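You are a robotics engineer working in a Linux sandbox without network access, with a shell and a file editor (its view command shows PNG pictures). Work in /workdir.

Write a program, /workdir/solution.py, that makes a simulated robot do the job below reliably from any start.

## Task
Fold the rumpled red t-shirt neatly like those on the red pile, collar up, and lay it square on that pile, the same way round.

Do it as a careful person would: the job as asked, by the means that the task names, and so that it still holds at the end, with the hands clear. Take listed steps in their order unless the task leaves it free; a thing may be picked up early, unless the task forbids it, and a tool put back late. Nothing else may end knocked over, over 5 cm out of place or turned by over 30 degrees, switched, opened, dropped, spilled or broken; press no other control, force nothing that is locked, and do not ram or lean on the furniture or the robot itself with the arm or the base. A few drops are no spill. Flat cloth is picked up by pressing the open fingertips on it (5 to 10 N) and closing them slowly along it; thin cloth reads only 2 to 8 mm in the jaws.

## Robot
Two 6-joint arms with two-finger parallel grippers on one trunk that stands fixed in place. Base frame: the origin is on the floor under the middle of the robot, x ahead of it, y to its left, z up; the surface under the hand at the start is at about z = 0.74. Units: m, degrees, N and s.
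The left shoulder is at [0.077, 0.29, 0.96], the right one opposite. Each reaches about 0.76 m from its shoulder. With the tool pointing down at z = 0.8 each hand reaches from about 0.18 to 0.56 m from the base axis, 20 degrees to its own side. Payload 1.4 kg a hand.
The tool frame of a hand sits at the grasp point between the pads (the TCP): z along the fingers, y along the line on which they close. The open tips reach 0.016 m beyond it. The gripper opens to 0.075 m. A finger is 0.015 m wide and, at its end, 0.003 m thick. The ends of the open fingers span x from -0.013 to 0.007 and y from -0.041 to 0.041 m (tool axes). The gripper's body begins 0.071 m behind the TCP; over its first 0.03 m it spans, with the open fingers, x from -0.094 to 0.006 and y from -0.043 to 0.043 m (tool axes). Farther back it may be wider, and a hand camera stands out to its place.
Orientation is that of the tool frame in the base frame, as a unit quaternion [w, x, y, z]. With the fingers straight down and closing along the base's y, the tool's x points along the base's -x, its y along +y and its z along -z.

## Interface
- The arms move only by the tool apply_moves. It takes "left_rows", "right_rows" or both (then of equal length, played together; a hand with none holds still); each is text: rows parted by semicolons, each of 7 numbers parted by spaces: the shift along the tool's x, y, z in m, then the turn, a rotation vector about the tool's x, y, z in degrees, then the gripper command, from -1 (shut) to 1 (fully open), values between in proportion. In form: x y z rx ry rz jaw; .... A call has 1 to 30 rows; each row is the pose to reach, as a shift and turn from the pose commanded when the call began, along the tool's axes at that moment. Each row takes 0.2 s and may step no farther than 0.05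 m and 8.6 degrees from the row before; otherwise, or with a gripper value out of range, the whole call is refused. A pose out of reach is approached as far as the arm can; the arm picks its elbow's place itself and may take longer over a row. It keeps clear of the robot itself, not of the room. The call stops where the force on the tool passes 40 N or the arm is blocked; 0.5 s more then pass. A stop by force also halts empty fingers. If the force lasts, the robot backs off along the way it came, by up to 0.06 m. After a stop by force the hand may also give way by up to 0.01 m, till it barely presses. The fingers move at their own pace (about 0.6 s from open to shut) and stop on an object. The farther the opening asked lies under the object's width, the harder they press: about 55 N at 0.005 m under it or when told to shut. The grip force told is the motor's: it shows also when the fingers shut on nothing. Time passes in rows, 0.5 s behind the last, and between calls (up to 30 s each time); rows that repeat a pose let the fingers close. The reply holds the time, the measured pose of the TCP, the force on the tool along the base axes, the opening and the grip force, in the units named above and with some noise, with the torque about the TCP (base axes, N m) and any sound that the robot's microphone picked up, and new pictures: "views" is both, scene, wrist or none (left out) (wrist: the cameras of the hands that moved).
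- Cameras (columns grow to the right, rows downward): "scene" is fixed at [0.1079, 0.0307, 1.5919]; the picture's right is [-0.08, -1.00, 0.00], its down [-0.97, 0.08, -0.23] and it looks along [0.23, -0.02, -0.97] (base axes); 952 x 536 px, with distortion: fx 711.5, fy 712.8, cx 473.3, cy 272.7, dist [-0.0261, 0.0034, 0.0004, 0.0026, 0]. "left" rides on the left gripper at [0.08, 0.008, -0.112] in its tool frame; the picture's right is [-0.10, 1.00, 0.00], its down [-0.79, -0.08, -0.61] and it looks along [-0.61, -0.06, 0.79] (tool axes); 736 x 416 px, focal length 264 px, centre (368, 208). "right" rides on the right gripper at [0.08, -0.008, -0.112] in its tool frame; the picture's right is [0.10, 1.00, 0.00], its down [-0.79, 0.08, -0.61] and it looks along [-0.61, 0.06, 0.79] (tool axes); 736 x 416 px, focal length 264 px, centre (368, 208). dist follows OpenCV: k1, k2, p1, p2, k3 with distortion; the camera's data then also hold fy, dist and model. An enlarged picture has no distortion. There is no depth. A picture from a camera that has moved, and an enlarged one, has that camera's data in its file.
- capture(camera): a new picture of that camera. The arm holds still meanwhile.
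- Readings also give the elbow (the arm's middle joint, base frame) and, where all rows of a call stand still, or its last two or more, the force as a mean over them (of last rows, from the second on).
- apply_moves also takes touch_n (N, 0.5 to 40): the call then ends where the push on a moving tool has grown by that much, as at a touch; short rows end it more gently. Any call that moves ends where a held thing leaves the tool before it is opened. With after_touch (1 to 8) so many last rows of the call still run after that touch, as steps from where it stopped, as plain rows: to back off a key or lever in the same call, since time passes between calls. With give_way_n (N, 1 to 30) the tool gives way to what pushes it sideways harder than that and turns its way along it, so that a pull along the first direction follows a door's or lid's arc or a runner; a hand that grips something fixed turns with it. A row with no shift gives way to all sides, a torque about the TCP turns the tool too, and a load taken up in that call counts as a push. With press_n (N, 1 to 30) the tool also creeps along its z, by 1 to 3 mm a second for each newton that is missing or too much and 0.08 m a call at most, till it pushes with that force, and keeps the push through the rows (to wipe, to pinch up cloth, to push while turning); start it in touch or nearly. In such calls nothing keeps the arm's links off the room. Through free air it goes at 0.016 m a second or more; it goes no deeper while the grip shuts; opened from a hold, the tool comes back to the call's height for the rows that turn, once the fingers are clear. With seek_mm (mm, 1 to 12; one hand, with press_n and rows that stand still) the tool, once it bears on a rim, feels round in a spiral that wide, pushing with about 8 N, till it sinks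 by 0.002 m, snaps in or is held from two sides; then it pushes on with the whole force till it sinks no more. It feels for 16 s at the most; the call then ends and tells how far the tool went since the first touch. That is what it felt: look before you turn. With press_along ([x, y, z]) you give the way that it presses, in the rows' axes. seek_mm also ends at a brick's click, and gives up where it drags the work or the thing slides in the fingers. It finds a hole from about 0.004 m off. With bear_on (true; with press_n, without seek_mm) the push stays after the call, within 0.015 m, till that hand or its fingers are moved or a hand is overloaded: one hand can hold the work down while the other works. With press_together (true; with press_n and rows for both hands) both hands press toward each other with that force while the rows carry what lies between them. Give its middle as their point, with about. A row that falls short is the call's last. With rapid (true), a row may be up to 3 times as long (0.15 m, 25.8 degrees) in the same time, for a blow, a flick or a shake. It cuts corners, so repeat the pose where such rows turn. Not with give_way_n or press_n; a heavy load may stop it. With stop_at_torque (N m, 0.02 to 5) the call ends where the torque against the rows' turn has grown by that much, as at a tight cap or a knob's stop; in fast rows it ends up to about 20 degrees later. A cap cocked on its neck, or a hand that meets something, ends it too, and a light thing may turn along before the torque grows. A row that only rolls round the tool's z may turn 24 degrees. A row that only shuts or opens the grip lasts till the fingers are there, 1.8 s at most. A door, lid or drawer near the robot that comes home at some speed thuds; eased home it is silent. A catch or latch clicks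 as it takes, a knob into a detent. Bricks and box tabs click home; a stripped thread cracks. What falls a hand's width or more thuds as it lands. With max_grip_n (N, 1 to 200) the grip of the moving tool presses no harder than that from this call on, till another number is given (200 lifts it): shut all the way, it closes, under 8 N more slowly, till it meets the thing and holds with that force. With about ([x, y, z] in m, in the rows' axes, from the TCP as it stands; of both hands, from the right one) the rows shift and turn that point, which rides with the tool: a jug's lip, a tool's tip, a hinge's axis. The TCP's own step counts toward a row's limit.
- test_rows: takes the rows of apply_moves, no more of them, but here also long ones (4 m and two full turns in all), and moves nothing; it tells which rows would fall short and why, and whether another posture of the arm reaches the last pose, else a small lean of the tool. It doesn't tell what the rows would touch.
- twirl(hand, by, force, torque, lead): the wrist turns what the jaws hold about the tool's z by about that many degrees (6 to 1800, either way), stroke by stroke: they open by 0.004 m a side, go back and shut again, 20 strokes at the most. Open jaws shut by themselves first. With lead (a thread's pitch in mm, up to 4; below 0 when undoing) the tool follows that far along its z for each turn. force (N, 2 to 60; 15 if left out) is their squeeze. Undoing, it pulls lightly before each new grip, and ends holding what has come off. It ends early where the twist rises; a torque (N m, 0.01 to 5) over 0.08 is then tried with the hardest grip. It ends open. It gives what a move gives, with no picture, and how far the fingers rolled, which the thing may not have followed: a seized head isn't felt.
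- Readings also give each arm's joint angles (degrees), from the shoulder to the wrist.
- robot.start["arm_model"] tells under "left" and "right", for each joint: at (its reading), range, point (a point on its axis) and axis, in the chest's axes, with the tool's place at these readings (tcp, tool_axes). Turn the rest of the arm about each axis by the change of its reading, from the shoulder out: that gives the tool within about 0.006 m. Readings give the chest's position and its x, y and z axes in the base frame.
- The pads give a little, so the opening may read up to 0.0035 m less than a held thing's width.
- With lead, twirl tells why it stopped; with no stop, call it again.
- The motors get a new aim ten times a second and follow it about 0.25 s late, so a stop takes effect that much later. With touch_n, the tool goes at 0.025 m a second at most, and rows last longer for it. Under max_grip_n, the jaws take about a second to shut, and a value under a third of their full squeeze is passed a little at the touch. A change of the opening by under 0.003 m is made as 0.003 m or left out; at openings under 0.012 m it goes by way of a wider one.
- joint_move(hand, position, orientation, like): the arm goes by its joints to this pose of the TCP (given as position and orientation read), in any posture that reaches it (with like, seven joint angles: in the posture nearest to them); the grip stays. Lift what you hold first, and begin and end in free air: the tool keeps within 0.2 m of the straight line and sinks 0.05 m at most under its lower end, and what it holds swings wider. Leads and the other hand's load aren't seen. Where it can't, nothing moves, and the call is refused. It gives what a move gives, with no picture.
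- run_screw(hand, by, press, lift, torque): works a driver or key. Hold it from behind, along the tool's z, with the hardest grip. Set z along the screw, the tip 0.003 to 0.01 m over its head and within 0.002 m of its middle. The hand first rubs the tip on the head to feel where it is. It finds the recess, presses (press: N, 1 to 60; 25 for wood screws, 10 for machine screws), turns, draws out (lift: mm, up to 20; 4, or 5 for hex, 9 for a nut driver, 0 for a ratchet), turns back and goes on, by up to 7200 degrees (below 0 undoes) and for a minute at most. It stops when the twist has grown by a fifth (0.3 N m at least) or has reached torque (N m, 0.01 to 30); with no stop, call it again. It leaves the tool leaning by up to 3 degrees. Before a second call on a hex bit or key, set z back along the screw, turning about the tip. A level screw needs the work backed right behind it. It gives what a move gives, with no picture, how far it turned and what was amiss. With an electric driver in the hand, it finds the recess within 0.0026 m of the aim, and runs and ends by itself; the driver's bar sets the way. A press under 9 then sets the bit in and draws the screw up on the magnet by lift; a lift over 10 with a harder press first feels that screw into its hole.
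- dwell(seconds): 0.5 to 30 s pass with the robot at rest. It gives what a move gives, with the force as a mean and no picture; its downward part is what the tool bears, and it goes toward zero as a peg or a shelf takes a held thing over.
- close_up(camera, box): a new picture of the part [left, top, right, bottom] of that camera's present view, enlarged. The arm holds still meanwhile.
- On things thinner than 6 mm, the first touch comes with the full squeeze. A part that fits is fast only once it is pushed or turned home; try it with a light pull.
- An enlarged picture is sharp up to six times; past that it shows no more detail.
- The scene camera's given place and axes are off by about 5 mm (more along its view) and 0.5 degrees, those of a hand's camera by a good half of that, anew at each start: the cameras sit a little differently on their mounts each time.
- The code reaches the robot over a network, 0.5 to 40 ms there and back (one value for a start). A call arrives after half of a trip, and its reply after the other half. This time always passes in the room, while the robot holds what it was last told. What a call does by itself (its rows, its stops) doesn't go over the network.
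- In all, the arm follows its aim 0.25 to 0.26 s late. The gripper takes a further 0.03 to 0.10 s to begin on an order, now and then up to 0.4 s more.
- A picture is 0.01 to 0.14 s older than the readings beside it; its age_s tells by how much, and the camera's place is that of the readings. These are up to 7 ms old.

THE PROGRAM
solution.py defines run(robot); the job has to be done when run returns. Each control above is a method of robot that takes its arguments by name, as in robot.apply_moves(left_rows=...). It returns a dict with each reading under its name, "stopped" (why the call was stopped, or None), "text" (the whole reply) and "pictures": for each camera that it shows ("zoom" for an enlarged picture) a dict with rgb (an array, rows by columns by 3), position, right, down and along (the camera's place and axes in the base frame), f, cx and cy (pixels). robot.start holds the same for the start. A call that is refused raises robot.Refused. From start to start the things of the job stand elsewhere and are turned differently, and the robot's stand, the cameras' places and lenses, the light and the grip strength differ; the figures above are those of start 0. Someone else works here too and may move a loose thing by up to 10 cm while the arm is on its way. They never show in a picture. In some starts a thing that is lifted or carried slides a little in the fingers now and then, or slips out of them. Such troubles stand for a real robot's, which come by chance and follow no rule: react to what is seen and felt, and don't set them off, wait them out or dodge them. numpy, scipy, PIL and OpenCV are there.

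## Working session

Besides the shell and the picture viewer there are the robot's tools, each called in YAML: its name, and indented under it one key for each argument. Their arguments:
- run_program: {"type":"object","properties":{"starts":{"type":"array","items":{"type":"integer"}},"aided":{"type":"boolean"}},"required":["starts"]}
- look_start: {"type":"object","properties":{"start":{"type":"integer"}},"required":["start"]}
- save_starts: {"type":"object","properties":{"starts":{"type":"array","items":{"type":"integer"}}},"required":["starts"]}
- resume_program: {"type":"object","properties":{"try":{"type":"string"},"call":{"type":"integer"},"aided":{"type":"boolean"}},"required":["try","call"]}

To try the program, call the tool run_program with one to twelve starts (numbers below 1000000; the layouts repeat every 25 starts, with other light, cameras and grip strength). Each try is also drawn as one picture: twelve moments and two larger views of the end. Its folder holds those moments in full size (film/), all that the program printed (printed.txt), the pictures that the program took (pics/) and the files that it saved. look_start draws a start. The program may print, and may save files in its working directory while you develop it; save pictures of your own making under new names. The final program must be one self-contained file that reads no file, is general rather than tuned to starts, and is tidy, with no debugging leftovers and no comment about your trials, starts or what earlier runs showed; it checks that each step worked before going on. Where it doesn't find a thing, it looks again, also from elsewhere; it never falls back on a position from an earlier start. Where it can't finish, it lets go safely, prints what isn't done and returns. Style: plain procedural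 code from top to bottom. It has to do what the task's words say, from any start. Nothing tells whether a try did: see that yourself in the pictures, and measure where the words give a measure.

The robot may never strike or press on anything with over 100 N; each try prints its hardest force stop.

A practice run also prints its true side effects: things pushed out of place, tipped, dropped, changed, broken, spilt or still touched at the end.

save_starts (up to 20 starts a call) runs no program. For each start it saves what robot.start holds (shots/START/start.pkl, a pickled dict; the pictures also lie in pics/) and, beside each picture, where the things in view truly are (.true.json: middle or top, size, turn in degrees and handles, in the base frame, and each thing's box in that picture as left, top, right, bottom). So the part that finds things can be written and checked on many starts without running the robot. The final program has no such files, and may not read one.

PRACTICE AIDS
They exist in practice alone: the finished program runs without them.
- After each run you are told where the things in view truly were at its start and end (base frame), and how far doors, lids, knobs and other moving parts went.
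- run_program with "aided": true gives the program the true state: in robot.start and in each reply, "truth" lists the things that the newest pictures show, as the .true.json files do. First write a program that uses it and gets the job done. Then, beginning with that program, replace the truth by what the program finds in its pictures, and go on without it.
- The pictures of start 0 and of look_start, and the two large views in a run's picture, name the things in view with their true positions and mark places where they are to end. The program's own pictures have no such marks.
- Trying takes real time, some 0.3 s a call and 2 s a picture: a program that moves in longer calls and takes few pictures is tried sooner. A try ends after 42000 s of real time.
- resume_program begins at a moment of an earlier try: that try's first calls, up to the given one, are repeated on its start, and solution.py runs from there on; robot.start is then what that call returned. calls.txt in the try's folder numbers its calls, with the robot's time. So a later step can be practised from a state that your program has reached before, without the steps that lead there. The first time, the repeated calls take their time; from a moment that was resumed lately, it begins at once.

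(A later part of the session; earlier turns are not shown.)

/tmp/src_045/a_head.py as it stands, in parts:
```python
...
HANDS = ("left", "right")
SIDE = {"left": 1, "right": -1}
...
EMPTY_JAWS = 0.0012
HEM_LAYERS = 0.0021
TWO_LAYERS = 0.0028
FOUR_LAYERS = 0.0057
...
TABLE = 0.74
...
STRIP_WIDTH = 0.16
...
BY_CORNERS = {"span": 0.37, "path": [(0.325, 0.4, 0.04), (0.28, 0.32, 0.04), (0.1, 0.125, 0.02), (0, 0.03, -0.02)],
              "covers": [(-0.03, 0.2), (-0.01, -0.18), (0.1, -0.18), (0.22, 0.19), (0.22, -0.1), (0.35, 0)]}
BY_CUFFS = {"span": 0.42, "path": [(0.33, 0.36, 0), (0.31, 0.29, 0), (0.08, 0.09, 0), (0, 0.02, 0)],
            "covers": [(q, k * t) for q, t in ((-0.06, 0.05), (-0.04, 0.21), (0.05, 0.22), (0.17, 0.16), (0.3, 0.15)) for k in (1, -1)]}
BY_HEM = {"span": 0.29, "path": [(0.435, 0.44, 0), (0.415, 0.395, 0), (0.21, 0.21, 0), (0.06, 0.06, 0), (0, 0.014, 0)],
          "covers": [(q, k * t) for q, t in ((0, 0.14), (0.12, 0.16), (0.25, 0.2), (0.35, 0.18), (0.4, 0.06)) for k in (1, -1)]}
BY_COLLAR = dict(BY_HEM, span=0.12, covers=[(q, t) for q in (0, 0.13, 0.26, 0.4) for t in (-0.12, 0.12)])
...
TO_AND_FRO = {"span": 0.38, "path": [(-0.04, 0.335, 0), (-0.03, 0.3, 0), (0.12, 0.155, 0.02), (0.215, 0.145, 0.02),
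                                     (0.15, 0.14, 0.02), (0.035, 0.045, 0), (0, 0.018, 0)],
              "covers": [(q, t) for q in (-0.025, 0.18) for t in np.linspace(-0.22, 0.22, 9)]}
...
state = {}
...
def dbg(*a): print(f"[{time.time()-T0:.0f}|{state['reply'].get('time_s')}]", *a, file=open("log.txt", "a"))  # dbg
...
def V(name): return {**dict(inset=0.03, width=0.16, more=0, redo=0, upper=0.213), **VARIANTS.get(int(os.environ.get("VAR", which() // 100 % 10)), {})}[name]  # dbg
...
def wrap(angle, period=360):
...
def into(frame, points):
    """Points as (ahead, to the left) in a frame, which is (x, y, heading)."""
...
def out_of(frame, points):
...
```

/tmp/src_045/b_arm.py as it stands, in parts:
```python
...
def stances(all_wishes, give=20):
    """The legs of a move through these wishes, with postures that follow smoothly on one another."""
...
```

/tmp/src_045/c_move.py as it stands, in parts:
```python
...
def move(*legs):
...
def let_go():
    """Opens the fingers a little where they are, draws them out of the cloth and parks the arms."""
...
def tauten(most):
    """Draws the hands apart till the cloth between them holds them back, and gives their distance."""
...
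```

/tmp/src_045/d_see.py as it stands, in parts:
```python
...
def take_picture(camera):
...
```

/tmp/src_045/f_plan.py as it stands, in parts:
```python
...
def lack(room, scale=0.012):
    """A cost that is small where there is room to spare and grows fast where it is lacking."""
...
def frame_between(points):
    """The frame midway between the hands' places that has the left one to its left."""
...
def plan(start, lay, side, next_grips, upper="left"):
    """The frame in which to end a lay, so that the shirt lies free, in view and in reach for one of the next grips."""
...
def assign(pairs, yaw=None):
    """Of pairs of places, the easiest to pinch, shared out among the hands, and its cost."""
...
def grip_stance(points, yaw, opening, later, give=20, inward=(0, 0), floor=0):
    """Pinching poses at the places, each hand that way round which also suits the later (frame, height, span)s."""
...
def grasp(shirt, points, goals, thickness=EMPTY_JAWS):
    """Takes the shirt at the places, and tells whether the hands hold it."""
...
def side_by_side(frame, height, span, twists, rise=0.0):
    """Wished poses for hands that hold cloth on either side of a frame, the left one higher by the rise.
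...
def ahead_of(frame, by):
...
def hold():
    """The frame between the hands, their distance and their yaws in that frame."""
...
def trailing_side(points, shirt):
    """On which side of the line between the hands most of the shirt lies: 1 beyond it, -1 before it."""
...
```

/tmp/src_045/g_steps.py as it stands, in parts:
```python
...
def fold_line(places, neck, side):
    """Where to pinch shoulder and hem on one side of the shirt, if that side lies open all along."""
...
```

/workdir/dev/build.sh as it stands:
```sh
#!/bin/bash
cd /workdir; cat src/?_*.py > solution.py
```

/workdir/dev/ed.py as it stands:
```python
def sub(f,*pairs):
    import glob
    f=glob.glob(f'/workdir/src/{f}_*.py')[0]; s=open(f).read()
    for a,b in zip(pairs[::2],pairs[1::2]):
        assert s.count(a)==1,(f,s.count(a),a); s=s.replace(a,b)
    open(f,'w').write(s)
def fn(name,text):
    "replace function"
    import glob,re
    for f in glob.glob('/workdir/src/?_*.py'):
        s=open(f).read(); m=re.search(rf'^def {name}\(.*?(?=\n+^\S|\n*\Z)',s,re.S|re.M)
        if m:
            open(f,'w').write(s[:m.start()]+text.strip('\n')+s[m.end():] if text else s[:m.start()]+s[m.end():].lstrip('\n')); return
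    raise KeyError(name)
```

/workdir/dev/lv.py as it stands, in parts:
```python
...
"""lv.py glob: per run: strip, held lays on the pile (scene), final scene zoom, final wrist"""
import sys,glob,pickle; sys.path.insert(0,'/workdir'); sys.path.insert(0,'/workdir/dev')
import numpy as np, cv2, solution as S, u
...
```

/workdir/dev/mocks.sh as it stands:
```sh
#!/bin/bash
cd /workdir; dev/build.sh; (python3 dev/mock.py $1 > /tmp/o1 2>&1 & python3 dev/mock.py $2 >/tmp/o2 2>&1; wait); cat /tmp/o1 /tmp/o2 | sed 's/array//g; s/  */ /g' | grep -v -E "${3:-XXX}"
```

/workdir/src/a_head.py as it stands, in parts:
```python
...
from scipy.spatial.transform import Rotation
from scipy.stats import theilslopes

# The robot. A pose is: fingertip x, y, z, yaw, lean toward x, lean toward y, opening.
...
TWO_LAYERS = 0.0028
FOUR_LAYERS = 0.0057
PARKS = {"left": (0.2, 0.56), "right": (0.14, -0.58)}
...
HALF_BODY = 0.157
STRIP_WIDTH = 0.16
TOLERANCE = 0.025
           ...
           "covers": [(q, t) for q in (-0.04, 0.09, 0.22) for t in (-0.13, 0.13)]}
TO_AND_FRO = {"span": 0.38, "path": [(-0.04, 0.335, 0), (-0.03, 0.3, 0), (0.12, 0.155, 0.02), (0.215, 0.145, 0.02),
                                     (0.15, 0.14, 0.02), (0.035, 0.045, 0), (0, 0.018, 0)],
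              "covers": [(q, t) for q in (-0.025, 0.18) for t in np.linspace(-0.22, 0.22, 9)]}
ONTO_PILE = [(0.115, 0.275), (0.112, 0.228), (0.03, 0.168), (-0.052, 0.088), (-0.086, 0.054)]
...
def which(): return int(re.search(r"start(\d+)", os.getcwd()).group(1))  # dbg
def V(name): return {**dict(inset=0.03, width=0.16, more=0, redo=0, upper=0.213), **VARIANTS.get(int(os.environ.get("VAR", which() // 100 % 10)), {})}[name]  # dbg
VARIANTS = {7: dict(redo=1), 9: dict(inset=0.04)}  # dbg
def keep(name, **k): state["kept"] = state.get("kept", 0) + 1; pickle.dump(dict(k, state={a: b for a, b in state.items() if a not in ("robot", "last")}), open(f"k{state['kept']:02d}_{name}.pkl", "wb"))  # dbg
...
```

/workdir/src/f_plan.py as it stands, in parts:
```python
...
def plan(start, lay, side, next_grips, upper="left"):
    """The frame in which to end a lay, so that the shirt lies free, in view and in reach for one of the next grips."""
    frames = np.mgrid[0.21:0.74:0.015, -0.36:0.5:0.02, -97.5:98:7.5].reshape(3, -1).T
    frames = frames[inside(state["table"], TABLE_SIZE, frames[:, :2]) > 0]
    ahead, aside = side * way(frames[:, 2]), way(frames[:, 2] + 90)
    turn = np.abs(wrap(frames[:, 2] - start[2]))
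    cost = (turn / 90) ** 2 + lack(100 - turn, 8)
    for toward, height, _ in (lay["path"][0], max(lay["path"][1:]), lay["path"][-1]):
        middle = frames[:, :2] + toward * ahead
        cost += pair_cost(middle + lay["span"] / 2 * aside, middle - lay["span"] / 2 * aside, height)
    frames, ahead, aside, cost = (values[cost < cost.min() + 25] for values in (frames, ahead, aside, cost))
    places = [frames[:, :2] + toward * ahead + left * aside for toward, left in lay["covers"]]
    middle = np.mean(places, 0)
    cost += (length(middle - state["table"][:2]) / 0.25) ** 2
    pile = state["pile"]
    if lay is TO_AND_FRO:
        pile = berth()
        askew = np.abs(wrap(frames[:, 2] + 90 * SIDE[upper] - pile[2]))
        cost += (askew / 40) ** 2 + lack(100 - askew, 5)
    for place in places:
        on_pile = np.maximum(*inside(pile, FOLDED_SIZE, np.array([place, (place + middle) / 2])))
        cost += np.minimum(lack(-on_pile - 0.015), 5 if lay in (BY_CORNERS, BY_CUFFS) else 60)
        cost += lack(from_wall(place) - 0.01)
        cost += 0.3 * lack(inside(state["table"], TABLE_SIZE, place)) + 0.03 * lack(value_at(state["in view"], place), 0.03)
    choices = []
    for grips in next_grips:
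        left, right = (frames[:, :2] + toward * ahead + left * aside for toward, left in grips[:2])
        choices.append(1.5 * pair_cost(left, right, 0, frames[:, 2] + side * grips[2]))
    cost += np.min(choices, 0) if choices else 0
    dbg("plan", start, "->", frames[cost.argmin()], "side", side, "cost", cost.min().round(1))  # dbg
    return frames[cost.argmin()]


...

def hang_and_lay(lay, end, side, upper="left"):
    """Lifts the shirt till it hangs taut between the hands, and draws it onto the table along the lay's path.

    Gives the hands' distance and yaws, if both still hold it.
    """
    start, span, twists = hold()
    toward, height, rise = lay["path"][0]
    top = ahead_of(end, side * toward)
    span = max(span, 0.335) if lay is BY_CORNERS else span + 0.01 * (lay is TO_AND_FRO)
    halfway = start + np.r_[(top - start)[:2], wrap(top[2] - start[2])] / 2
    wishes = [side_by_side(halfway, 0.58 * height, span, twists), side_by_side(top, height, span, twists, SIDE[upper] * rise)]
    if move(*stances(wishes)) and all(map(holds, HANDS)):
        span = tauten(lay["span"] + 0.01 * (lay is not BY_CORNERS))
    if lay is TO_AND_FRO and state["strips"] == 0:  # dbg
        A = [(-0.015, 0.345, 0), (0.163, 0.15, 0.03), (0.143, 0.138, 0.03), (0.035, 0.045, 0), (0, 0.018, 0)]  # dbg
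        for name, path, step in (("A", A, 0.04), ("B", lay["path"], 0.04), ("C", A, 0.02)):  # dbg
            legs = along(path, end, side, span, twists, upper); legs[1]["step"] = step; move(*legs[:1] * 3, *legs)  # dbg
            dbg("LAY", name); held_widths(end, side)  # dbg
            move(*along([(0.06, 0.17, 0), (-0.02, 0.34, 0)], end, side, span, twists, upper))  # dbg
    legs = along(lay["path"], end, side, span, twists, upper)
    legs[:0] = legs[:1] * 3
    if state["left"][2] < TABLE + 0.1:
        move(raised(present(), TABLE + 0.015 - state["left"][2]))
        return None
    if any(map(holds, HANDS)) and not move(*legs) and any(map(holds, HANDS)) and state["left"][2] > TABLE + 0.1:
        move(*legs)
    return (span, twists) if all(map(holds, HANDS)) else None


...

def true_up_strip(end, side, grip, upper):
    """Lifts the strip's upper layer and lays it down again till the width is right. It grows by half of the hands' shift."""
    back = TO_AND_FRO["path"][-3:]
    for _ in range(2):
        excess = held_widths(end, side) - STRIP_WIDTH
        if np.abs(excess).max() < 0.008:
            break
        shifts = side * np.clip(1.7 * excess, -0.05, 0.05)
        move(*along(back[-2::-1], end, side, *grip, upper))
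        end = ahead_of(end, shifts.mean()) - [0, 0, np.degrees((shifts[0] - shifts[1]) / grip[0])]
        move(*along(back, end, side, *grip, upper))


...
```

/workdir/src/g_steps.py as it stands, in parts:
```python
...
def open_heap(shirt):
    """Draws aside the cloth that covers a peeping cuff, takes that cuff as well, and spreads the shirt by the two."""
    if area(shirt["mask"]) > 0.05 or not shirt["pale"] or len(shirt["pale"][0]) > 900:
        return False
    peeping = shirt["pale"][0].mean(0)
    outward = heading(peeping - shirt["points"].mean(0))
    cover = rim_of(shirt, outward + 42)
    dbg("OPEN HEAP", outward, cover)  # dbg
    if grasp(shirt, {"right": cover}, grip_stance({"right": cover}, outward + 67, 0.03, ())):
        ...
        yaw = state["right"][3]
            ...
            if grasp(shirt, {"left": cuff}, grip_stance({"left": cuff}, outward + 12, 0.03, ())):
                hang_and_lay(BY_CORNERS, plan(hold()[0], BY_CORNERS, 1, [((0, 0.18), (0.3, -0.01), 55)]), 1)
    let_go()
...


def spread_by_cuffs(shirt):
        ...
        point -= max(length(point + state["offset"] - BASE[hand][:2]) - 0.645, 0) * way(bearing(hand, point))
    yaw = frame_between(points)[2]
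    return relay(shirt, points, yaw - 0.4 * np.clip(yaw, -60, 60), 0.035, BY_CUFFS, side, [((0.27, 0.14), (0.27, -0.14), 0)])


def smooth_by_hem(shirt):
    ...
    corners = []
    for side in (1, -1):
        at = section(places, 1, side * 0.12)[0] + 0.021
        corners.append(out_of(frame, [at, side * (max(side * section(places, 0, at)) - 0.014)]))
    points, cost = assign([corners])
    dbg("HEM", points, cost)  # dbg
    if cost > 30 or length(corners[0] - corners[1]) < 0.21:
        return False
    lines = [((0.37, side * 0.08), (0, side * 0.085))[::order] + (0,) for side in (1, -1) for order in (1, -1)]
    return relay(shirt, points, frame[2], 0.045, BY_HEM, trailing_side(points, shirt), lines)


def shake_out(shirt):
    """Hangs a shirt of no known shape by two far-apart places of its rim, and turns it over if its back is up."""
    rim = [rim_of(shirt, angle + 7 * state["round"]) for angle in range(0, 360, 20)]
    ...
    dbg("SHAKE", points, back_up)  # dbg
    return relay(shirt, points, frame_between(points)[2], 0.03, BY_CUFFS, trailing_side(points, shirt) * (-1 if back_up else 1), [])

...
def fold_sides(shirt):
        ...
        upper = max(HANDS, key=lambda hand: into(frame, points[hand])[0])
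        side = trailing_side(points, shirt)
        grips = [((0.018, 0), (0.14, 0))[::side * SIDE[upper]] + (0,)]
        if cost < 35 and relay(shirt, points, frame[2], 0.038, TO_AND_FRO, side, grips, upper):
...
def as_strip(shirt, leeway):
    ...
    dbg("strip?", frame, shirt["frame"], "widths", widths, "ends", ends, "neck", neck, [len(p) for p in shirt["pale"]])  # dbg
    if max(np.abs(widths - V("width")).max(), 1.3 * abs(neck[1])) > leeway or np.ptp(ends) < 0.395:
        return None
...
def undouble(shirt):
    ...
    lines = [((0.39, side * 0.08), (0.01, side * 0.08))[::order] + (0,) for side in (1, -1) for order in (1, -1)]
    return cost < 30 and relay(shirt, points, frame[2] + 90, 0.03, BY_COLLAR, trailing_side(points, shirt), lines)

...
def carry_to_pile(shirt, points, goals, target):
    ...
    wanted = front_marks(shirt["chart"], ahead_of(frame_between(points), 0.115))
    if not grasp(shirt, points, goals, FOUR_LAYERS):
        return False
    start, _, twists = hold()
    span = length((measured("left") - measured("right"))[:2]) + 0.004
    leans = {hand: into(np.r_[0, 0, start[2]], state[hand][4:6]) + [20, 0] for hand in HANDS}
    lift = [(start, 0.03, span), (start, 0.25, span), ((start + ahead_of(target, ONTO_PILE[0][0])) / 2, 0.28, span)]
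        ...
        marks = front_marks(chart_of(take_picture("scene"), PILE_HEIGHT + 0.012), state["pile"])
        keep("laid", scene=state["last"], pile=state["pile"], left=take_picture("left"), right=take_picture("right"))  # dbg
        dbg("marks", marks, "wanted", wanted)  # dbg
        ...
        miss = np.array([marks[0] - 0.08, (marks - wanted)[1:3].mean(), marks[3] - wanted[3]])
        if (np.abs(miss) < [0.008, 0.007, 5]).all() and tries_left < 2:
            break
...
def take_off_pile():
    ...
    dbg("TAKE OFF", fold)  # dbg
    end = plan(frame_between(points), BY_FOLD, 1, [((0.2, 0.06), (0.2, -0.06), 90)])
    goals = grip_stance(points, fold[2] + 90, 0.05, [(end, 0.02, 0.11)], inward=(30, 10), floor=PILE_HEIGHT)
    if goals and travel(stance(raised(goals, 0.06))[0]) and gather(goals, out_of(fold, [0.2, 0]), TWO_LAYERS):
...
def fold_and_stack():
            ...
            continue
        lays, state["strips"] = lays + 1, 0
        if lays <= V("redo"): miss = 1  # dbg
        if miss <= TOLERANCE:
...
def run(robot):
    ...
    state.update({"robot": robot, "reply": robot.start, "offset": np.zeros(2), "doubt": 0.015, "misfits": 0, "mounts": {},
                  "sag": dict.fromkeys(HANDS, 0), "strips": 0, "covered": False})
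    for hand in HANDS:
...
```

View /workdir/pics/a.png

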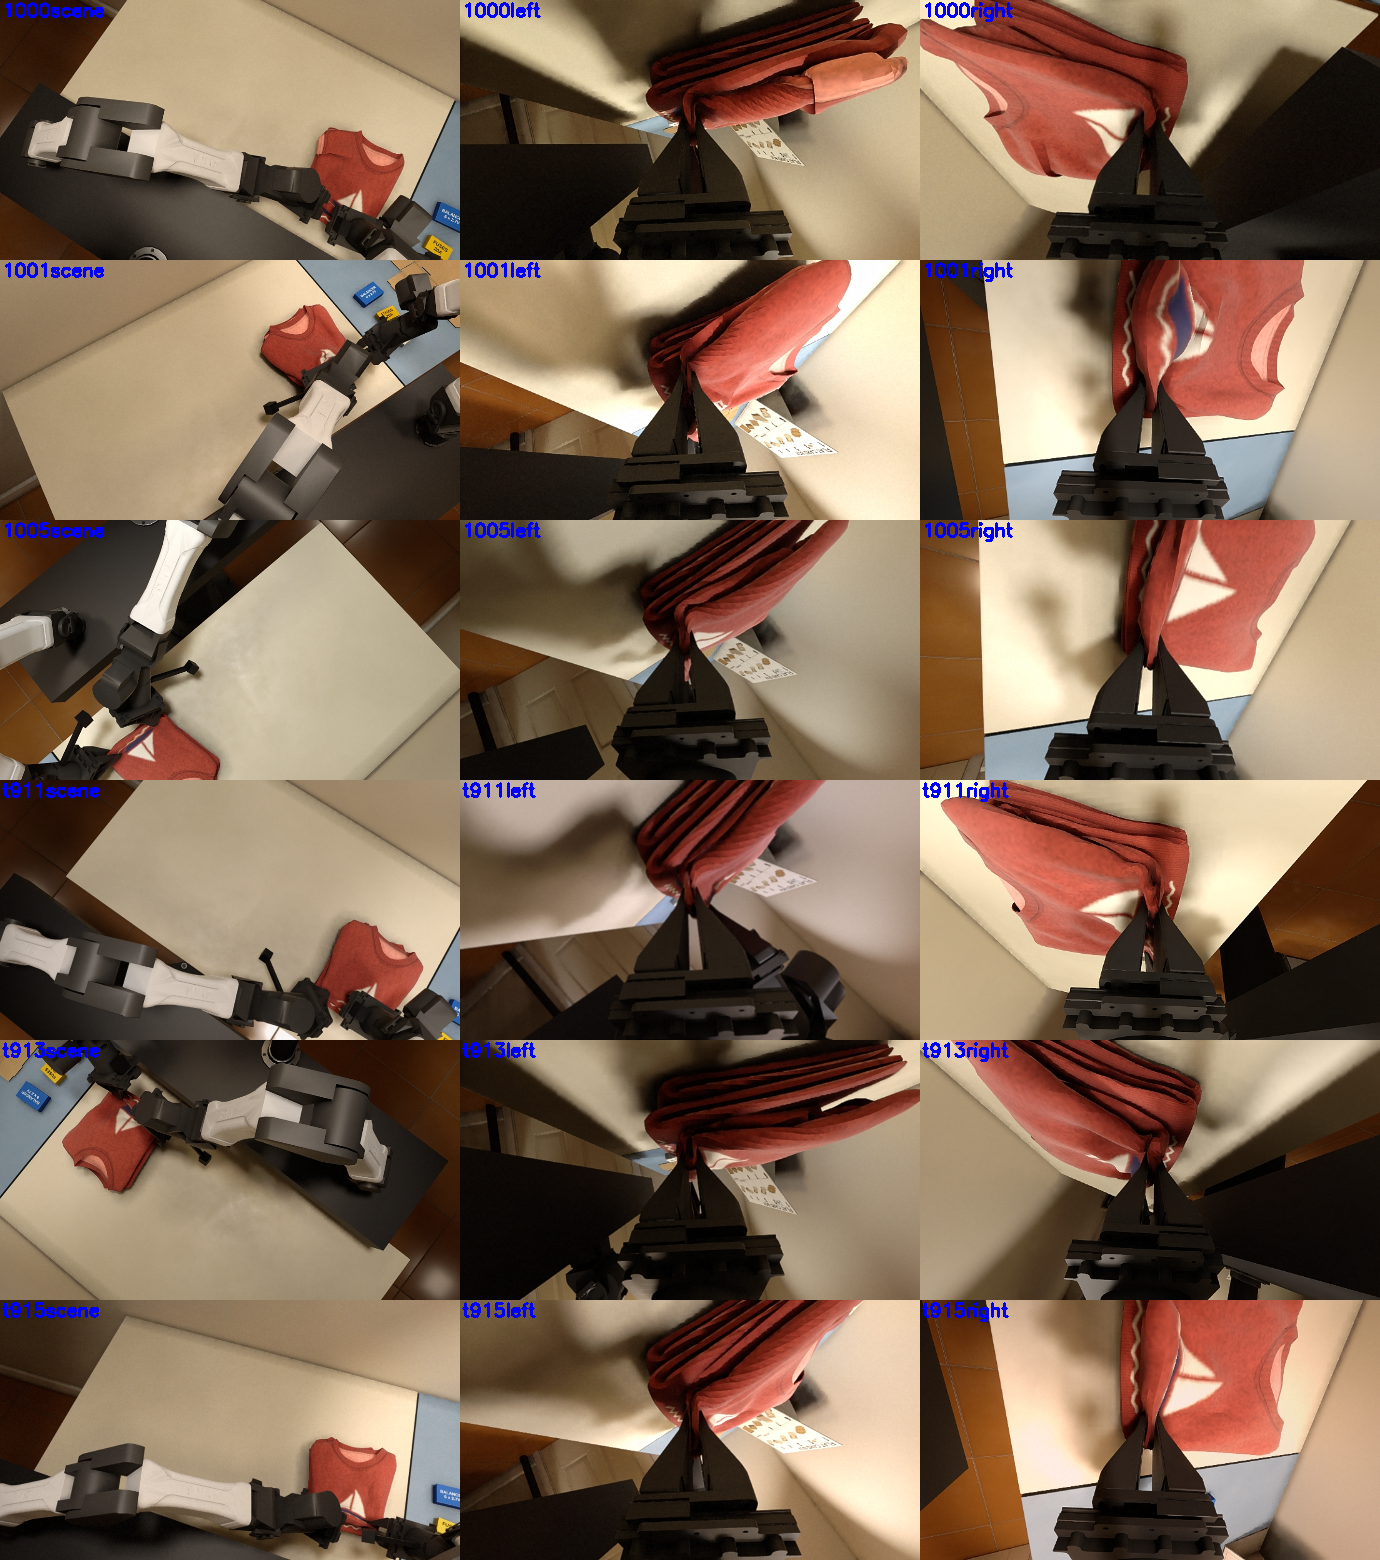

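```bash
cd /workdir && cp -r src /tmp/src_045b && cat > /tmp/e.py <<'E'
import sys; sys.path.insert(0,'/workdir/dev')
from ed import *
sub('a','from scipy.stats import theilslopes\n','',
 'FOUR_LAYERS = 0.0057','THREE_LAYERS = 0.0042',
 'STRIP_WIDTH = 0.16','STRIP_WIDTH = 0.156',
 '''TO_AND_FRO = {"span": 0.38, "path": [(-0.04, 0.335, 0), (-0.03, 0.3, 0), (0.12, 0.155, 0.02), (0.215, 0.145, 0.02),
                                     (0.15, 0.14, 0.02), (0.035, 0.045, 0), (0, 0.018, 0)],
              "covers": [(q, t) for q in (-0.025, 0.18) for t''',
 '''TO_AND_FRO = {"span": 0.38, "path": [(-0.025, 0.335, 0), (-0.02, 0.285, 0), (0.11, 0.15, 0), (0.2, 0.135, 0),
                                     (0.14, 0.13, 0), (0.035, 0.045, 0), (0, 0.018, 0)],
              "covers": [(q, t) for q in (-0.025, 0.17) for t''',
 'dict(inset=0.03, width=0.16, more=0, redo=0, upper=0.213)','dict(inset=0.03, redo=0, upper=0.213, taut=0.004, inward=0)',
 'VARIANTS = {7: dict(redo=1), 9: dict(inset=0.04)}','VARIANTS = {7: dict(redo=1), 2: dict(taut=0.014)}')
fn('held_widths',''); fn('true_up_strip','')
fn('along','''
def along(path, end, side, span, twists):
    """The legs of a move along a lay's path."""
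    return stances(side_by_side(ahead_of(end, side * toward), height, span, twists, rise) for toward, height, rise in path)
''')
fn('hang_and_lay','''
def hang_and_lay(lay, end, side):
    """Lifts the shirt till it hangs taut between the hands, and draws it onto the table along the lay's path."""
    start, span, twists = hold()
    toward, height, rise = lay["path"][0]
    top = ahead_of(end, side * toward)
    span = max(span, 0.335) if lay is BY_CORNERS else span + 0.01 * (lay is TO_AND_FRO)
    halfway = start + np.r_[(top - start)[:2], wrap(top[2] - start[2])] / 2
    wishes = [side_by_side(halfway, 0.58 * height, span, twists), side_by_side(top, height, span, twists, rise)]
    if move(*stances(wishes)) and all(map(holds, HANDS)):
        span = tauten(lay["span"] + 0.01 * (lay is not BY_CORNERS))
    legs = along(lay["path"], end, side, span, twists)
    legs[:0] = legs[:1] * 3
    if any(map(holds, HANDS)) and not move(*legs) and any(map(holds, HANDS)) and state["left"][2] > TABLE + 0.1:
        move(*legs)
''')
fn('relay','''
def relay(shirt, points, yaw, opening, lay, side, end):
    """Takes the shirt up at two places and lays it down anew. Tells whether the hands could get to them."""
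    later = [(ahead_of(end, side * toward), height, lay["span"]) for toward, height, _ in (lay["path"][0], lay["path"][-1])]
    goals = grip_stance(points, yaw, opening, later)
    if grasp(shirt, points, goals, TWO_LAYERS if lay is TO_AND_FRO else HEM_LAYERS if lay is BY_HEM else EMPTY_JAWS):
        hang_and_lay(lay, end, side)
    let_go()
    return goals is not None
''')
sub('f','lack(100 - askew, 5)','lack(112 - askew, 5)',
 '''in view and in reach for one of the next grips."""''','''in view and in reach for a next grip, and its cost."""''',
 '    return frames[cost.argmin()]\n','    return frames[cost.argmin()], cost.min()\n')
sub('g','plan(hold()[0], BY_CORNERS, 1, [((0, 0.18), (0.3, -0.01), 55)]), 1)','plan(hold()[0], BY_CORNERS, 1, [((0, 0.18), (0.3, -0.01), 55)])[0], 1)',
 '''    yaw = frame_between(points)[2]
    return relay(shirt, points, yaw - 0.4 * np.clip(yaw, -60, 60), 0.035, BY_CUFFS, side, [((0.27, 0.14), (0.27, -0.14), 0)])''',
 '''    start = frame_between(points)
    end = plan(start, BY_CUFFS, side, [((0.27, 0.14), (0.27, -0.14), 0)])[0]
    return relay(shirt, points, start[2] - 0.4 * np.clip(start[2], -60, 60), 0.035, BY_CUFFS, side, end)''',
 '''    return relay(shirt, points, frame[2], 0.045, BY_HEM, trailing_side(points, shirt), lines)''',
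 '''    side = trailing_side(points, shirt)
    return relay(shirt, points, frame[2], 0.045, BY_HEM, side, plan(frame_between(points), BY_HEM, side, lines)[0])''',
 '''    return relay(shirt, points, frame_between(points)[2], 0.03, BY_CUFFS, trailing_side(points, shirt) * (-1 if back_up else 1), [])''',
 '''    start, side = frame_between(points), trailing_side(points, shirt) * (-1 if back_up else 1)
    return relay(shirt, points, start[2], 0.03, BY_CUFFS, side, plan(start, BY_CUFFS, side, [])[0])''',
 '''    return cost < 30 and relay(shirt, points, frame[2] + 90, 0.03, BY_COLLAR, trailing_side(points, shirt), lines)''',
 '''    side = trailing_side(points, shirt)
    return cost < 30 and relay(shirt, points, frame[2] + 90, 0.03, BY_COLLAR, side, plan(frame_between(points), BY_COLLAR, side, lines)[0])''',
 '[((0.2, 0.06), (0.2, -0.06), 90)])\n','[((0.2, 0.06), (0.2, -0.06), 90)])[0]\n',
 '''    for side in (1, -1):
        line = fold_line(places, neck, side)
        if line is not None:
            choices.append(assign([out_of(frame, line)], frame[2]))
    for points, cost in sorted(choices, key=lambda choice: choice[1]):
        dbg("SIDES", frame, points, cost)  # dbg
        upper = max(HANDS, key=lambda hand: into(frame, points[hand])[0])
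        side = trailing_side(points, shirt)
        grips = [((0.018, 0), (0.14, 0))[::side * SIDE[upper]] + (0,)]
        if cost < 35 and relay(shirt, points, frame[2], 0.038, TO_AND_FRO, side, grips, upper):
            state["strips"] += 1
            return True
    return False''',
 '''    for line in (fold_line(places, neck, side) for side in (1, -1)):
        points, cost = (None, np.inf) if line is None else assign([out_of(frame, line)], frame[2])
        if cost < 35:
            upper = max(HANDS, key=lambda hand: into(frame, points[hand])[0])
            side = trailing_side(points, shirt)
            grips = [((0.025, 0), (0.125, 0))[::side * SIDE[upper]] + (0,)]
            end, trouble = plan(frame_between(points), TO_AND_FRO, side, grips, upper)
            choices.append((cost + trouble, points, side, end))
            dbg("SIDES", frame, points, cost, trouble)  # dbg
    choices.sort(key=lambda choice: choice[0])
    return any(relay(shirt, points, frame[2], 0.038, TO_AND_FRO, side, end) for _, points, side, end in choices)''',
 'np.abs(widths - V("width"))','np.abs(widths - STRIP_WIDTH)',
 'goals, FOUR_LAYERS','goals, THREE_LAYERS',
 '[:2]) + 0.004\n    leans','[:2]) + V("taut")\n    leans',
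 '(np.abs(miss) < [0.008, 0.007, 5]).all() and tries_left < 2','(np.abs(miss) < [0.013, 0.012, 11]).all()',
 '        lays, state["strips"] = lays + 1, 0\n','        lays += 1\n',
 ' "strips": 0,','')
E
python3 /tmp/e.py && dev/mocks.sh 0,2,22 13,9,5 'stance|marks' | dev/f 190
```

```text
== start 0 pile [.333 -.297 1] heap [.372 .009 .] off [.01 .008 .]
 landed [-.09 -.001] .6
Done: the shirt lies folded on the pile.
 sim 128.3 calls 61 cpu 5.2
[2|18.2] plan [.247 -.111 13.618] -> [.225 .02 .] side 1 cost .4
[3|30.7] plan [.376 .096 60.81] -> [.57 .2 .] side -1 cost 1.9
[4|51.8] plan [.281 .191 -.468] -> [.21 .06 .] side 1 cost 4.8
[5|72.8] plan [.399 .13 90.409] -> [.405 .14 90] side -1 cost 1.9
[6|72.8] plan [.393 -.031 -89.853] -> [.405 -.14 -90] side -1 cost 1.9
[7|103.3] ONTO PILE [.403 -.052 4.097] [.329 -.297 1.586]
[8|125.4] JUDGE size [230.126 189.643] low [-115.453 -96.278] high [114.673 93.365] out 9 neck [82.65 -11.642] hull [-61.058 -2.526] miss 13
== start 2 pile [.383 -.247 1] heap [.359 .036 -15.06] off [-.003 .006 .]
 landed [-.083 .004] .3
Done: the shirt lies folded on the pile.
 sim 121.3 calls 59 cpu 5.7
[10|18.6] plan [.257 -.05 13.295] -> [.285 .08 -7.5] side 1 cost .1
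[11|31.9] plan [.443 .137 54.132] -> [.615 .06 .] side -1 cost .5
[12|51.9] plan [.329 .052 -.471] -> [.24 .1 .] side 1 cost .2
[14|73.3] plan [.426 .012 -90.271] -> [.465 -.04 -75] side -1 cost .5
[16|98.1] ONTO PILE [.45 .02 19.108] [.385 -.242 1.285]
[17|118.8] JUDGE size [238.673 185.064] low [-115.941 -92.026] high [122.732 93.038] out 9 neck [84.867 -9.192] hull [-61.495 -6.959] miss 17
== start 22 pile [.587 .026 46] heap [.375 .265 21.552] off [.008 .01 .]
 landed [-.088 -.001] -.3
Not done: the shirt is on the pile but does not lie neatly.
 sim 133.2 calls 60 cpu 5.2
[18|19.0] plan [.304 .105 36.532] -> [.24 .26 -15] side 1 cost 9.8
[19|32.9] plan [.384 .289 40.763] -> [.57 .22 .] side -1 cost 10.9
[20|54.8] plan [.283 .211 -.453] -> [.24 .36 -22.5] side 1 cost 46.4
[21|66.4] !! tight left [.705 .342 1.177 -53.134 70 40 .] -.003
[21|67.1] !! tight left [.709 .351 1.177 -53.134 70 40 .] -.012
[21|67.8] !! tight left [.703 .345 1.177 -52.572 70 45 .] -.003
[22|78.2] plan [.371 .21 67.388] -> [.36 .24 37.5] side 1 cost 25.0
[24|108.0] ONTO PILE [.401 .286 -48.339] [.586 .024 45.688]
[25|129.9] JUDGE size [265.969 196.217] low [-118.68 -94.84] high [147.289 101.377] out 16 neck [107.846 -6.548] hull [-57.292 -6.389] miss 44
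== start 13 pile [.333 -.197 1] heap [.331 .148 -19.977] off [.015 . .]
 landed [-.089 -.] .6
Done: the shirt lies folded on the pile.
 sim 127.8 calls 60 cpu 5.6
[2|19.2] plan [.239 .082 22.092] -> [.225 .12 .] side 1 cost .7
[3|31.9] plan [.369 .192 61.34] -> [.555 .24 .] side -1 cost 1.2
[4|53.6] plan [.265 .228 -.408] -> [.21 .1 .] side 1 cost 6.5
[5|74.6] plan [.392 .009 89.852] -> [.405 . 90] side 1 cost 1.5
[7|95.3] !! arms -.004
[8|104.4] ONTO PILE [.401 .057 4.183] [.33 -.196 1.551]
[9|125.1] JUDGE size [234.819 193.049] low [-120.163 -96.379] high [114.656 96.67] out 10 neck [79.996 -9.997] hull [-66.724 -.997] miss 14
== start 9 pile [.658 .026 46] heap [.493 .259 14.491] off [.003 .002 .]
 landed [-.087 -.001] .4
Done: the shirt lies folded on the pile.
 sim 132.9 calls 57 cpu 5.3
[10|19.4] plan [.407 .115 29.672] -> [.315 .32 -37.5] side 1 cost 5.5
[11|34.5] plan [.474 .291 22.768] -> [.54 .32 .] side -1 cost 2.0
[12|55.7] plan [.253 .313 -.44] -> [.255 .34 -22.5] side 1 cost 12.7
[14|79.0] plan [.392 .187 67.499] -> [.36 .22 37.5] side 1 cost 20.2
[16|107.1] ONTO PILE [.407 .259 -48.459] [.658 .025 46.353]
[17|129.6] JUDGE size [231.628 177.561] low [-117.076 -99.171] high [114.552 78.39] out 12 neck [82.933 -14.502] hull [-63.259 -6.573] miss 17
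== start 5 pile [.433 -.397 1] heap [.491 -.148 -9.879] off [-.004 -.006 .]
 landed [-.084 .002] .5
Done: the shirt lies folded on the pile.
 sim 149.6 calls 66 cpu 6.2
[19|18.8] plan [.365 -.233 5.515] -> [.315 -.06 .] side 1 cost .0
[19|33.1] plan [.464 .019 61.053] -> [.615 -.02 15] side -1 cost .3
[21|52.7] plan [.34 -.102 14.576] -> [.27 -.06 7.5] side 1 cost .2
[22|73.0] plan [.449 .035 -82.134] -> [.45 .08 -75] side 1 cost .4
[24|100.8] slid [.435 -.308 2.538] [.001 .002]
[24|107.4] ONTO PILE [.464 .021 10.912] [.433 -.313 1.538]
[27|141.9] JUDGE size [234.142 192.254] low [-115.779 -93.966] high [118.363 98.288] out 8 neck [83.925 -8.684] hull [-61.743 2.386] miss 12
[27|149.6] slid [.439 -.39 2.538] [.002 .]
```

```bash
cd /workdir && cat > /tmp/e.py <<'E'
import sys; sys.path.insert(0,'/workdir/dev')
from ed import *
sub('g','''    pile = state["pile"]
    shift = into(pile, goal[:2])[1]''','''    pile = np.r_[state["pile"][:2], goal[2]]
    shift = into(pile, goal[:2])[1]''',
 ', left=take_picture("left"), right=take_picture("right"))  # dbg',')  # dbg')
E
python3 /tmp/e.py && dev/mocks.sh 3 8 'stance|marks|plan' | dev/f 190; dev/build.sh
```

```text
== start 3 pile [.483 -.497 1] heap [.511 -.226 -41.652] off [-.016 -.002 .]
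 landed [-.084 .001] .1
Done: the shirt lies folded on the pile.
 sim 159.4 calls 70 cpu 6.1
[8|111.4] slid [.495 -.255 2.11] [.004 -.001]
[8|116.8] ONTO PILE [.514 .025 10.965] [.481 -.256 1.11]
[10|149.7] JUDGE size [233.684 192.366] low [-114.976 -96.364] high [118.708 96.002] out 9 neck [85.821 -10.957] hull [-58.543 -1.549] miss 13
[10|159.4] slid [.499 -.496 1.876] [-. -.001]
== start 8 pile [.433 -.497 1] heap [.408 -.215 -34.133] off [-.008 .007 .]
 landed [-.088 -.] .0
Done: the shirt lies folded on the pile.
 sim 154.2 calls 68 cpu 5.9
[7|104.6] slid [.437 -.31 1.996] [.005 .003]
[7|111.2] ONTO PILE [.462 .003 10.987] [.428 -.304 .996]
[9|145.1] JUDGE size [230.903 186.69] low [-116.21 -95.582] high [114.693 91.107] out 7 neck [84.371 -11.245] hull [-59.597 -4.318] miss 11
[10|154.2] slid [.445 -.503 2.458] [.005 .]
```

run_program:
  starts: [1100,1109,1122,1202,1213,1203]

```text
start 1100: the program ran to its end; ended at 168 s after 104 calls; force stops 0; side effects: none; picture: runs/046_start1100/film.png
truly, at the start (base frame, m): red t-shirt middle [0.372, 0.009, 0.762], its own corners (two of the hem, then the upper outer ends) [[0.334, -0.031, 0.743], [0.374, 0.016, 0.742], [0.426, -0.036, 0.741], [0.289, 0.1, 0.741]], the middle of its top edge [0.402, 0.059, 0.742], 22% lying open; folded red t-shirt middle [0.333, -0.297, 0.771], turned -89.0 degrees; folded red t-shirt middle [0.344, -0.304, 0.75], turned -91.0 degrees
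truly, at the end (base frame, m): red t-shirt middle [0.33, -0.288, 0.795], its own corners (two of the hem, then the upper outer ends) [[0.419, -0.224, 0.786], [0.425, -0.358, 0.786], [0.354, -0.243, 0.795], [0.365, -0.332, 0.791]], the middle of its top edge [0.442, -0.302, 0.783], 28% lying open; bolt pack middle [0.23, -0.547, 0.748], turned -83.0 degrees; flat card box right front ear middle [0.191, -0.72, 0.741], turned to -0.0 degrees (shut 90.0, open 0.0); fuse pack middle [0.305, -0.547, 0.748], turned -95.0 degrees; flat card box inner wall middle [0.31, -0.657, 0.741], turned to -0.0 degrees (shut 90.0, open 0.0); flat card box wall top middle [0.31, -0.688, 0.741], turned to -0.0 degrees (shut 90.0, open 0.0); flat card box front wall middle [0.31, -0.719, 0.741], turned to -0.0 degrees (shut 90.0, open 0.0); balancer pack middle [0.385, -0.547, 0.749], turned -86.0 degrees; flat card box right side middle [0.191, -0.82, 0.741], turned to -0.0 degrees (shut 90.0, open 0.0); flat card box middle [0.31, -0.82, 0.741], turned -180.0 degrees; flat card box left front ear middle [0.429, -0.72, 0.741], turned to -0.0 degrees (shut 90.0, open 0.0); folded red t-shirt middle [0.333, -0.297, 0.771], turned -89.0 degrees; folded red t-shirt middle [0.344, -0.304, 0.75], turned -91.0 degrees; flat card box right back ear middle [0.191, -0.92, 0.741], turned to 0.0 degrees (shut 90.0, open 0.0); flat card box left side middle [0.429, -0.82, 0.741], turned to -0.0 degrees (shut 90.0, open 0.0); flat card box back wall middle [0.31, -0.922, 0.741], turned to -0.0 degrees (shut 90.0, open 0.0)
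truly, parts that move: flat card box right front ear turns from 90 (shut) to 0 (open) degrees: -0 at the start, -0 to -0 on the way, -0 at the end; flat card box inner wall turns from 90 (shut) to 0 (open) degrees: -0 at the start, -0 to -0 on the way, -0 at the end; flat card box wall top turns from 90 (shut) to 0 (open) degrees: -0 at the start, -0 to -0 on the way, -0 at the end; flat card box front wall turns from 90 (shut) to 0 (open) degrees: -0 at the start, -0 to -0 on the way, -0 at the end; flat card box right side turns from 90 (shut) to 0 (open) degrees: -0 at the start, -0 to -0 on the way, -0 at the end; flat card box left front ear turns from 90 (shut) to 0 (open) degrees: -0 at the start, -0 to -0 on the way, -0 at the end; flat card box right back ear turns from 90 (shut) to 0 (open) degrees: 0 at the start, 0 to 0 on the way, 0 at the end; flat card box left side turns from 90 (shut) to 0 (open) degrees: -0 at the start, -0 to -0 on the way, -0 at the end
Done: the shirt lies folded on the pile.

start 1109: the program ran to its end; ended at 174 s after 114 calls; force stops 0; side effects: none; picture: runs/046_start1109/film.png
truly, at the start (base frame, m): red t-shirt middle [0.493, 0.259, 0.762], its own corners (two of the hem, then the upper outer ends) [[0.466, 0.211, 0.743], [0.493, 0.266, 0.742], [0.556, 0.229, 0.741], [0.39, 0.326, 0.742]], the middle of its top edge [0.51, 0.315, 0.742], 22% lying open; folded red t-shirt middle [0.658, 0.026, 0.771], turned -44.0 degrees
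truly, at the end (base frame, m): red t-shirt middle [0.451, 0.354, 0.752], its own corners (two of the hem, then the upper outer ends) [[0.547, 0.102, 0.753], [0.277, 0.243, 0.751], [0.45, 0.399, 0.76], [0.394, 0.347, 0.741]], the middle of its top edge [0.514, 0.502, 0.749], 53% lying open
Not done: the shirt is not folded and lies on the table.

start 1122: the program ran to its end; ended at 165 s after 108 calls; force stops 0; side effects: none; picture: runs/046_start1122/film.png
truly, at the start (base frame, m): red t-shirt middle [0.375, 0.265, 0.762], its own corners (two of the hem, then the upper outer ends) [[0.354, 0.214, 0.743], [0.374, 0.272, 0.742], [0.441, 0.243, 0.741], [0.264, 0.319, 0.741]], the middle of its top edge [0.384, 0.322, 0.742], 22% lying open; folded red t-shirt middle [0.587, 0.026, 0.771], turned -44.0 degrees; folded red t-shirt middle [0.6, 0.028, 0.75], turned -46.0 degrees
truly, at the end (base frame, m): red t-shirt middle [0.574, 0.026, 0.799], its own corners (two of the hem, then the upper outer ends) [[0.604, 0.092, 0.798], [0.645, 0.025, 0.783], [0.621, 0.095, 0.803], [0.59, 0.079, 0.793]], the middle of its top edge [0.62, 0.129, 0.783], 27% lying open
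truly, parts that move: flat card box inner wall turns from 90 (shut) to 0 (open) degrees: -0 at the start, -0 to -0 on the way, -0 at the end; flat card box wall top turns from 90 (shut) to 0 (open) degrees: -0 at the start, -0 to -0 on the way, -0 at the end; flat card box front wall turns from 90 (shut) to 0 (open) degrees: -0 at the start, -0 to -0 on the way, -0 at the end; flat card box right front ear turns from 90 (shut) to 0 (open) degrees: -0 at the start, -0 to -0 on the way, -0 at the end
Not done: the shirt is on the pile, but does not lie neatly.

start 1202: the program ran to its end; ended at 135 s after 87 calls; force stops 0; side effects: none; picture: runs/046_start1202/film.png
truly, at the start (base frame, m): red t-shirt middle [0.359, 0.036, 0.762], its own corners (two of the hem, then the upper outer ends) [[0.311, 0.007, 0.743], [0.362, 0.042, 0.742], [0.399, -0.022, 0.741], [0.302, 0.145, 0.742]], the middle of its top edge [0.4, 0.076, 0.742], 22% lying open; folded red t-shirt middle [0.383, -0.247, 0.771], turned -89.0 degrees; folded red t-shirt middle [0.394, -0.254, 0.75], turned -91.0 degrees
truly, at the end (base frame, m): red t-shirt middle [0.38, -0.238, 0.797], its own corners (two of the hem, then the upper outer ends) [[0.473, -0.205, 0.789], [0.472, -0.277, 0.796], [0.455, -0.216, 0.807], [0.429, -0.219, 0.789]], the middle of its top edge [0.482, -0.241, 0.788], 26% lying open; flat card box right front ear middle [0.241, -0.67, 0.741], turned to -0.0 degrees (shut 90.0, open 0.0); bolt pack middle [0.28, -0.497, 0.748], turned -83.0 degrees; fuse pack middle [0.355, -0.497, 0.748], turned -95.0 degrees; flat card box inner wall middle [0.36, -0.607, 0.741], turned to -0.0 degrees (shut 90.0, open 0.0); flat card box right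 side middle [0.241, -0.77, 0.741], turned to -0.0 degrees (shut 90.0, open 0.0); flat card box wall top middle [0.36, -0.638, 0.741], turned to -0.0 degrees (shut 90.0, open 0.0); flat card box front wall middle [0.36, -0.669, 0.741], turned to -0.0 degrees (shut 90.0, open 0.0); flat card box middle [0.36, -0.77, 0.741], turned -180.0 degrees; balancer pack middle [0.435, -0.497, 0.749], turned -86.0 degrees; flat card box right back ear middle [0.241, -0.87, 0.741], turned to 0.0 degrees (shut 90.0, open 0.0); flat card box back wall middle [0.36, -0.872, 0.741], turned to -0.0 degrees (shut 90.0, open 0.0)
truly, parts that move: flat card box inner wall turns from 90 (shut) to 0 (open) degrees: -0 at the start, -0 to -0 on the way, -0 at the end; flat card box right front ear turns from 90 (shut) to 0 (open) degrees: -0 at the start, -0 to -0 on the way, -0 at the end; flat card box right side turns from 90 (shut) to 0 (open) degrees: -0 at the start, -0 to -0 on the way, -0 at the end; flat card box wall top turns from 90 (shut) to 0 (open) degrees: -0 at the start, -0 to -0 on the way, -0 at the end; flat card box front wall turns from 90 (shut) to 0 (open) degrees: -0 at the start, -0 to -0 on the way, -0 at the end; flat card box right back ear turns from 90 (shut) to 0 (open) degrees: 0 at the start, 0 to 0 on the way, 0 at the end; flat card box back wall turns from 90 (shut) to 0 (open) degrees: -0 at the start, -0 to -0 on the way, -0 at the end
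Done: the shirt lies folded on the pile.

start 1213: the program ran to its end; ended at 150 s after 97 calls; force stops 0; side effects: none; picture: runs/046_start1213/film.png
truly, at the start (base frame, m): red t-shirt middle [0.331, 0.148, 0.762], its own corners (two of the hem, then the upper outer ends) [[0.281, 0.123, 0.743], [0.335, 0.154, 0.742], [0.366, 0.087, 0.741], [0.284, 0.261, 0.742]], the middle of its top edge [0.376, 0.184, 0.742], 22% lying open; folded red t-shirt middle [0.333, -0.197, 0.771], turned -89.0 degrees; folded red t-shirt middle [0.344, -0.204, 0.75], turned -91.0 degrees
truly, at the end (base frame, m): red t-shirt middle [0.324, -0.192, 0.796], its own corners (two of the hem, then the upper outer ends) [[0.418, -0.146, 0.79], [0.405, -0.204, 0.795], [0.402, -0.177, 0.803], [0.357, -0.22, 0.791]], the middle of its top edge [0.428, -0.176, 0.788], 26% lying open; flat card box right front ear middle [0.191, -0.62, 0.741], turned to -0.0 degrees (shut 90.0, open 0.0); flat card box right side middle [0.191, -0.72, 0.741], turned to -0.0 degrees (shut 90.0, open 0.0); bolt pack middle [0.23, -0.447, 0.748], turned -83.0 degrees; flat card box wall top middle [0.31, -0.588, 0.741], turned to -0.0 degrees (shut 90.0, open 0.0); flat card box front wall middle [0.31, -0.619, 0.741], turned to -0.0 degrees (shut 90.0, open 0.0); flat card box inner wall middle [0.31, -0.557, 0.741], turned to -0.0 degrees (shut 90.0, open 0.0); fuse pack middle [0.305, -0.447, 0.748], turned -95.0 degrees; flat card box middle [0.31, -0.72, 0.741], turned -180.0 degrees; flat card box right back ear middle [0.191, -0.82, 0.741], turned to 0.0 degrees (shut 90.0, open 0.0); balancer pack middle [0.385, -0.447, 0.749], turned -86.0 degrees; flat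 card box back wall middle [0.31, -0.822, 0.741], turned to -0.0 degrees (shut 90.0, open 0.0); flat card box left front ear middle [0.429, -0.62, 0.741], turned to -0.0 degrees (shut 90.0, open 0.0); flat card box left side middle [0.429, -0.72, 0.741], turned to -0.0 degrees (shut 90.0, open 0.0); flat card box right lid wing middle [0.202, -0.922, 0.741], turned to 0.0 degrees (shut 90.0, open 0.0); flat card box lid middle [0.31, -0.919, 0.741], turned to -0.0 degrees (shut 90.0, open 0.0)
truly, parts that move: flat card box inner wall turns from 90 (shut) to 0 (open) degrees: -0 at the start, -0 to -0 on the way, -0 at the end; flat card box left front ear turns from 90 (shut) to 0 (open) degrees: -0 at the start, -0 to -0 on the way, -0 at the end; flat card box left side turns from 90 (shut) to 0 (open) degrees: -0 at the start, -0 to -0 on the way, -0 at the end; flat card box right front ear turns from 90 (shut) to 0 (open) degrees: -0 at the start, -0 to -0 on the way, -0 at the end; flat card box right side turns from 90 (shut) to 0 (open) degrees: -0 at the start, -0 to -0 on the way, -0 at the end; flat card box wall top turns from 90 (shut) to 0 (open) degrees: -0 at the start, -0 to -0 on the way, -0 at the end; flat card box front wall turns from 90 (shut) to 0 (open) degrees: -0 at the start, -0 to -0 on the way, -0 at the end; flat card box right back ear turns from 90 (shut) to 0 (open) degrees: 0 at the start, 0 to 0 on the way, 0 at the end
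Not done: the shirt is on the pile, but does not lie neatly.

start 1203: the program ran to its end; ended at 180 s after 102 calls; force stops 0; side effects: none; picture: runs/046_start1203/film.png
truly, at the start (base frame, m): red t-shirt middle [0.511, -0.226, 0.762], its own corners (two of the hem, then the upper outer ends) [[0.456, -0.231, 0.743], [0.517, -0.222, 0.742], [0.521, -0.296, 0.741], [0.509, -0.103, 0.741]], the middle of its top edge [0.566, -0.209, 0.742], 22% lying open; folded red t-shirt middle [0.483, -0.497, 0.771], turned -89.0 degrees; folded red t-shirt middle [0.494, -0.504, 0.75], turned -91.0 degrees
truly, at the end (base frame, m): red t-shirt middle [0.477, -0.501, 0.795], its own corners (two of the hem, then the upper outer ends) [[0.574, -0.422, 0.784], [0.566, -0.559, 0.788], [0.523, -0.511, 0.797], [0.539, -0.528, 0.809]], the middle of its top edge [0.582, -0.515, 0.784], 27% lying open; bolt pack middle [0.38, -0.747, 0.748], turned -83.0 degrees; folded red t-shirt middle [0.487, -0.497, 0.771], turned -93.0 degrees; fuse pack middle [0.455, -0.747, 0.748], turned -95.0 degrees; folded red t-shirt middle [0.498, -0.486, 0.75], turned -90.0 degrees
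truly, parts that move: flat card box inner wall turns from 90 (shut) to 0 (open) degrees: -0 at the start, -0 to -0 on the way, -0 at the end
Done: the shirt lies folded on the pile.
```

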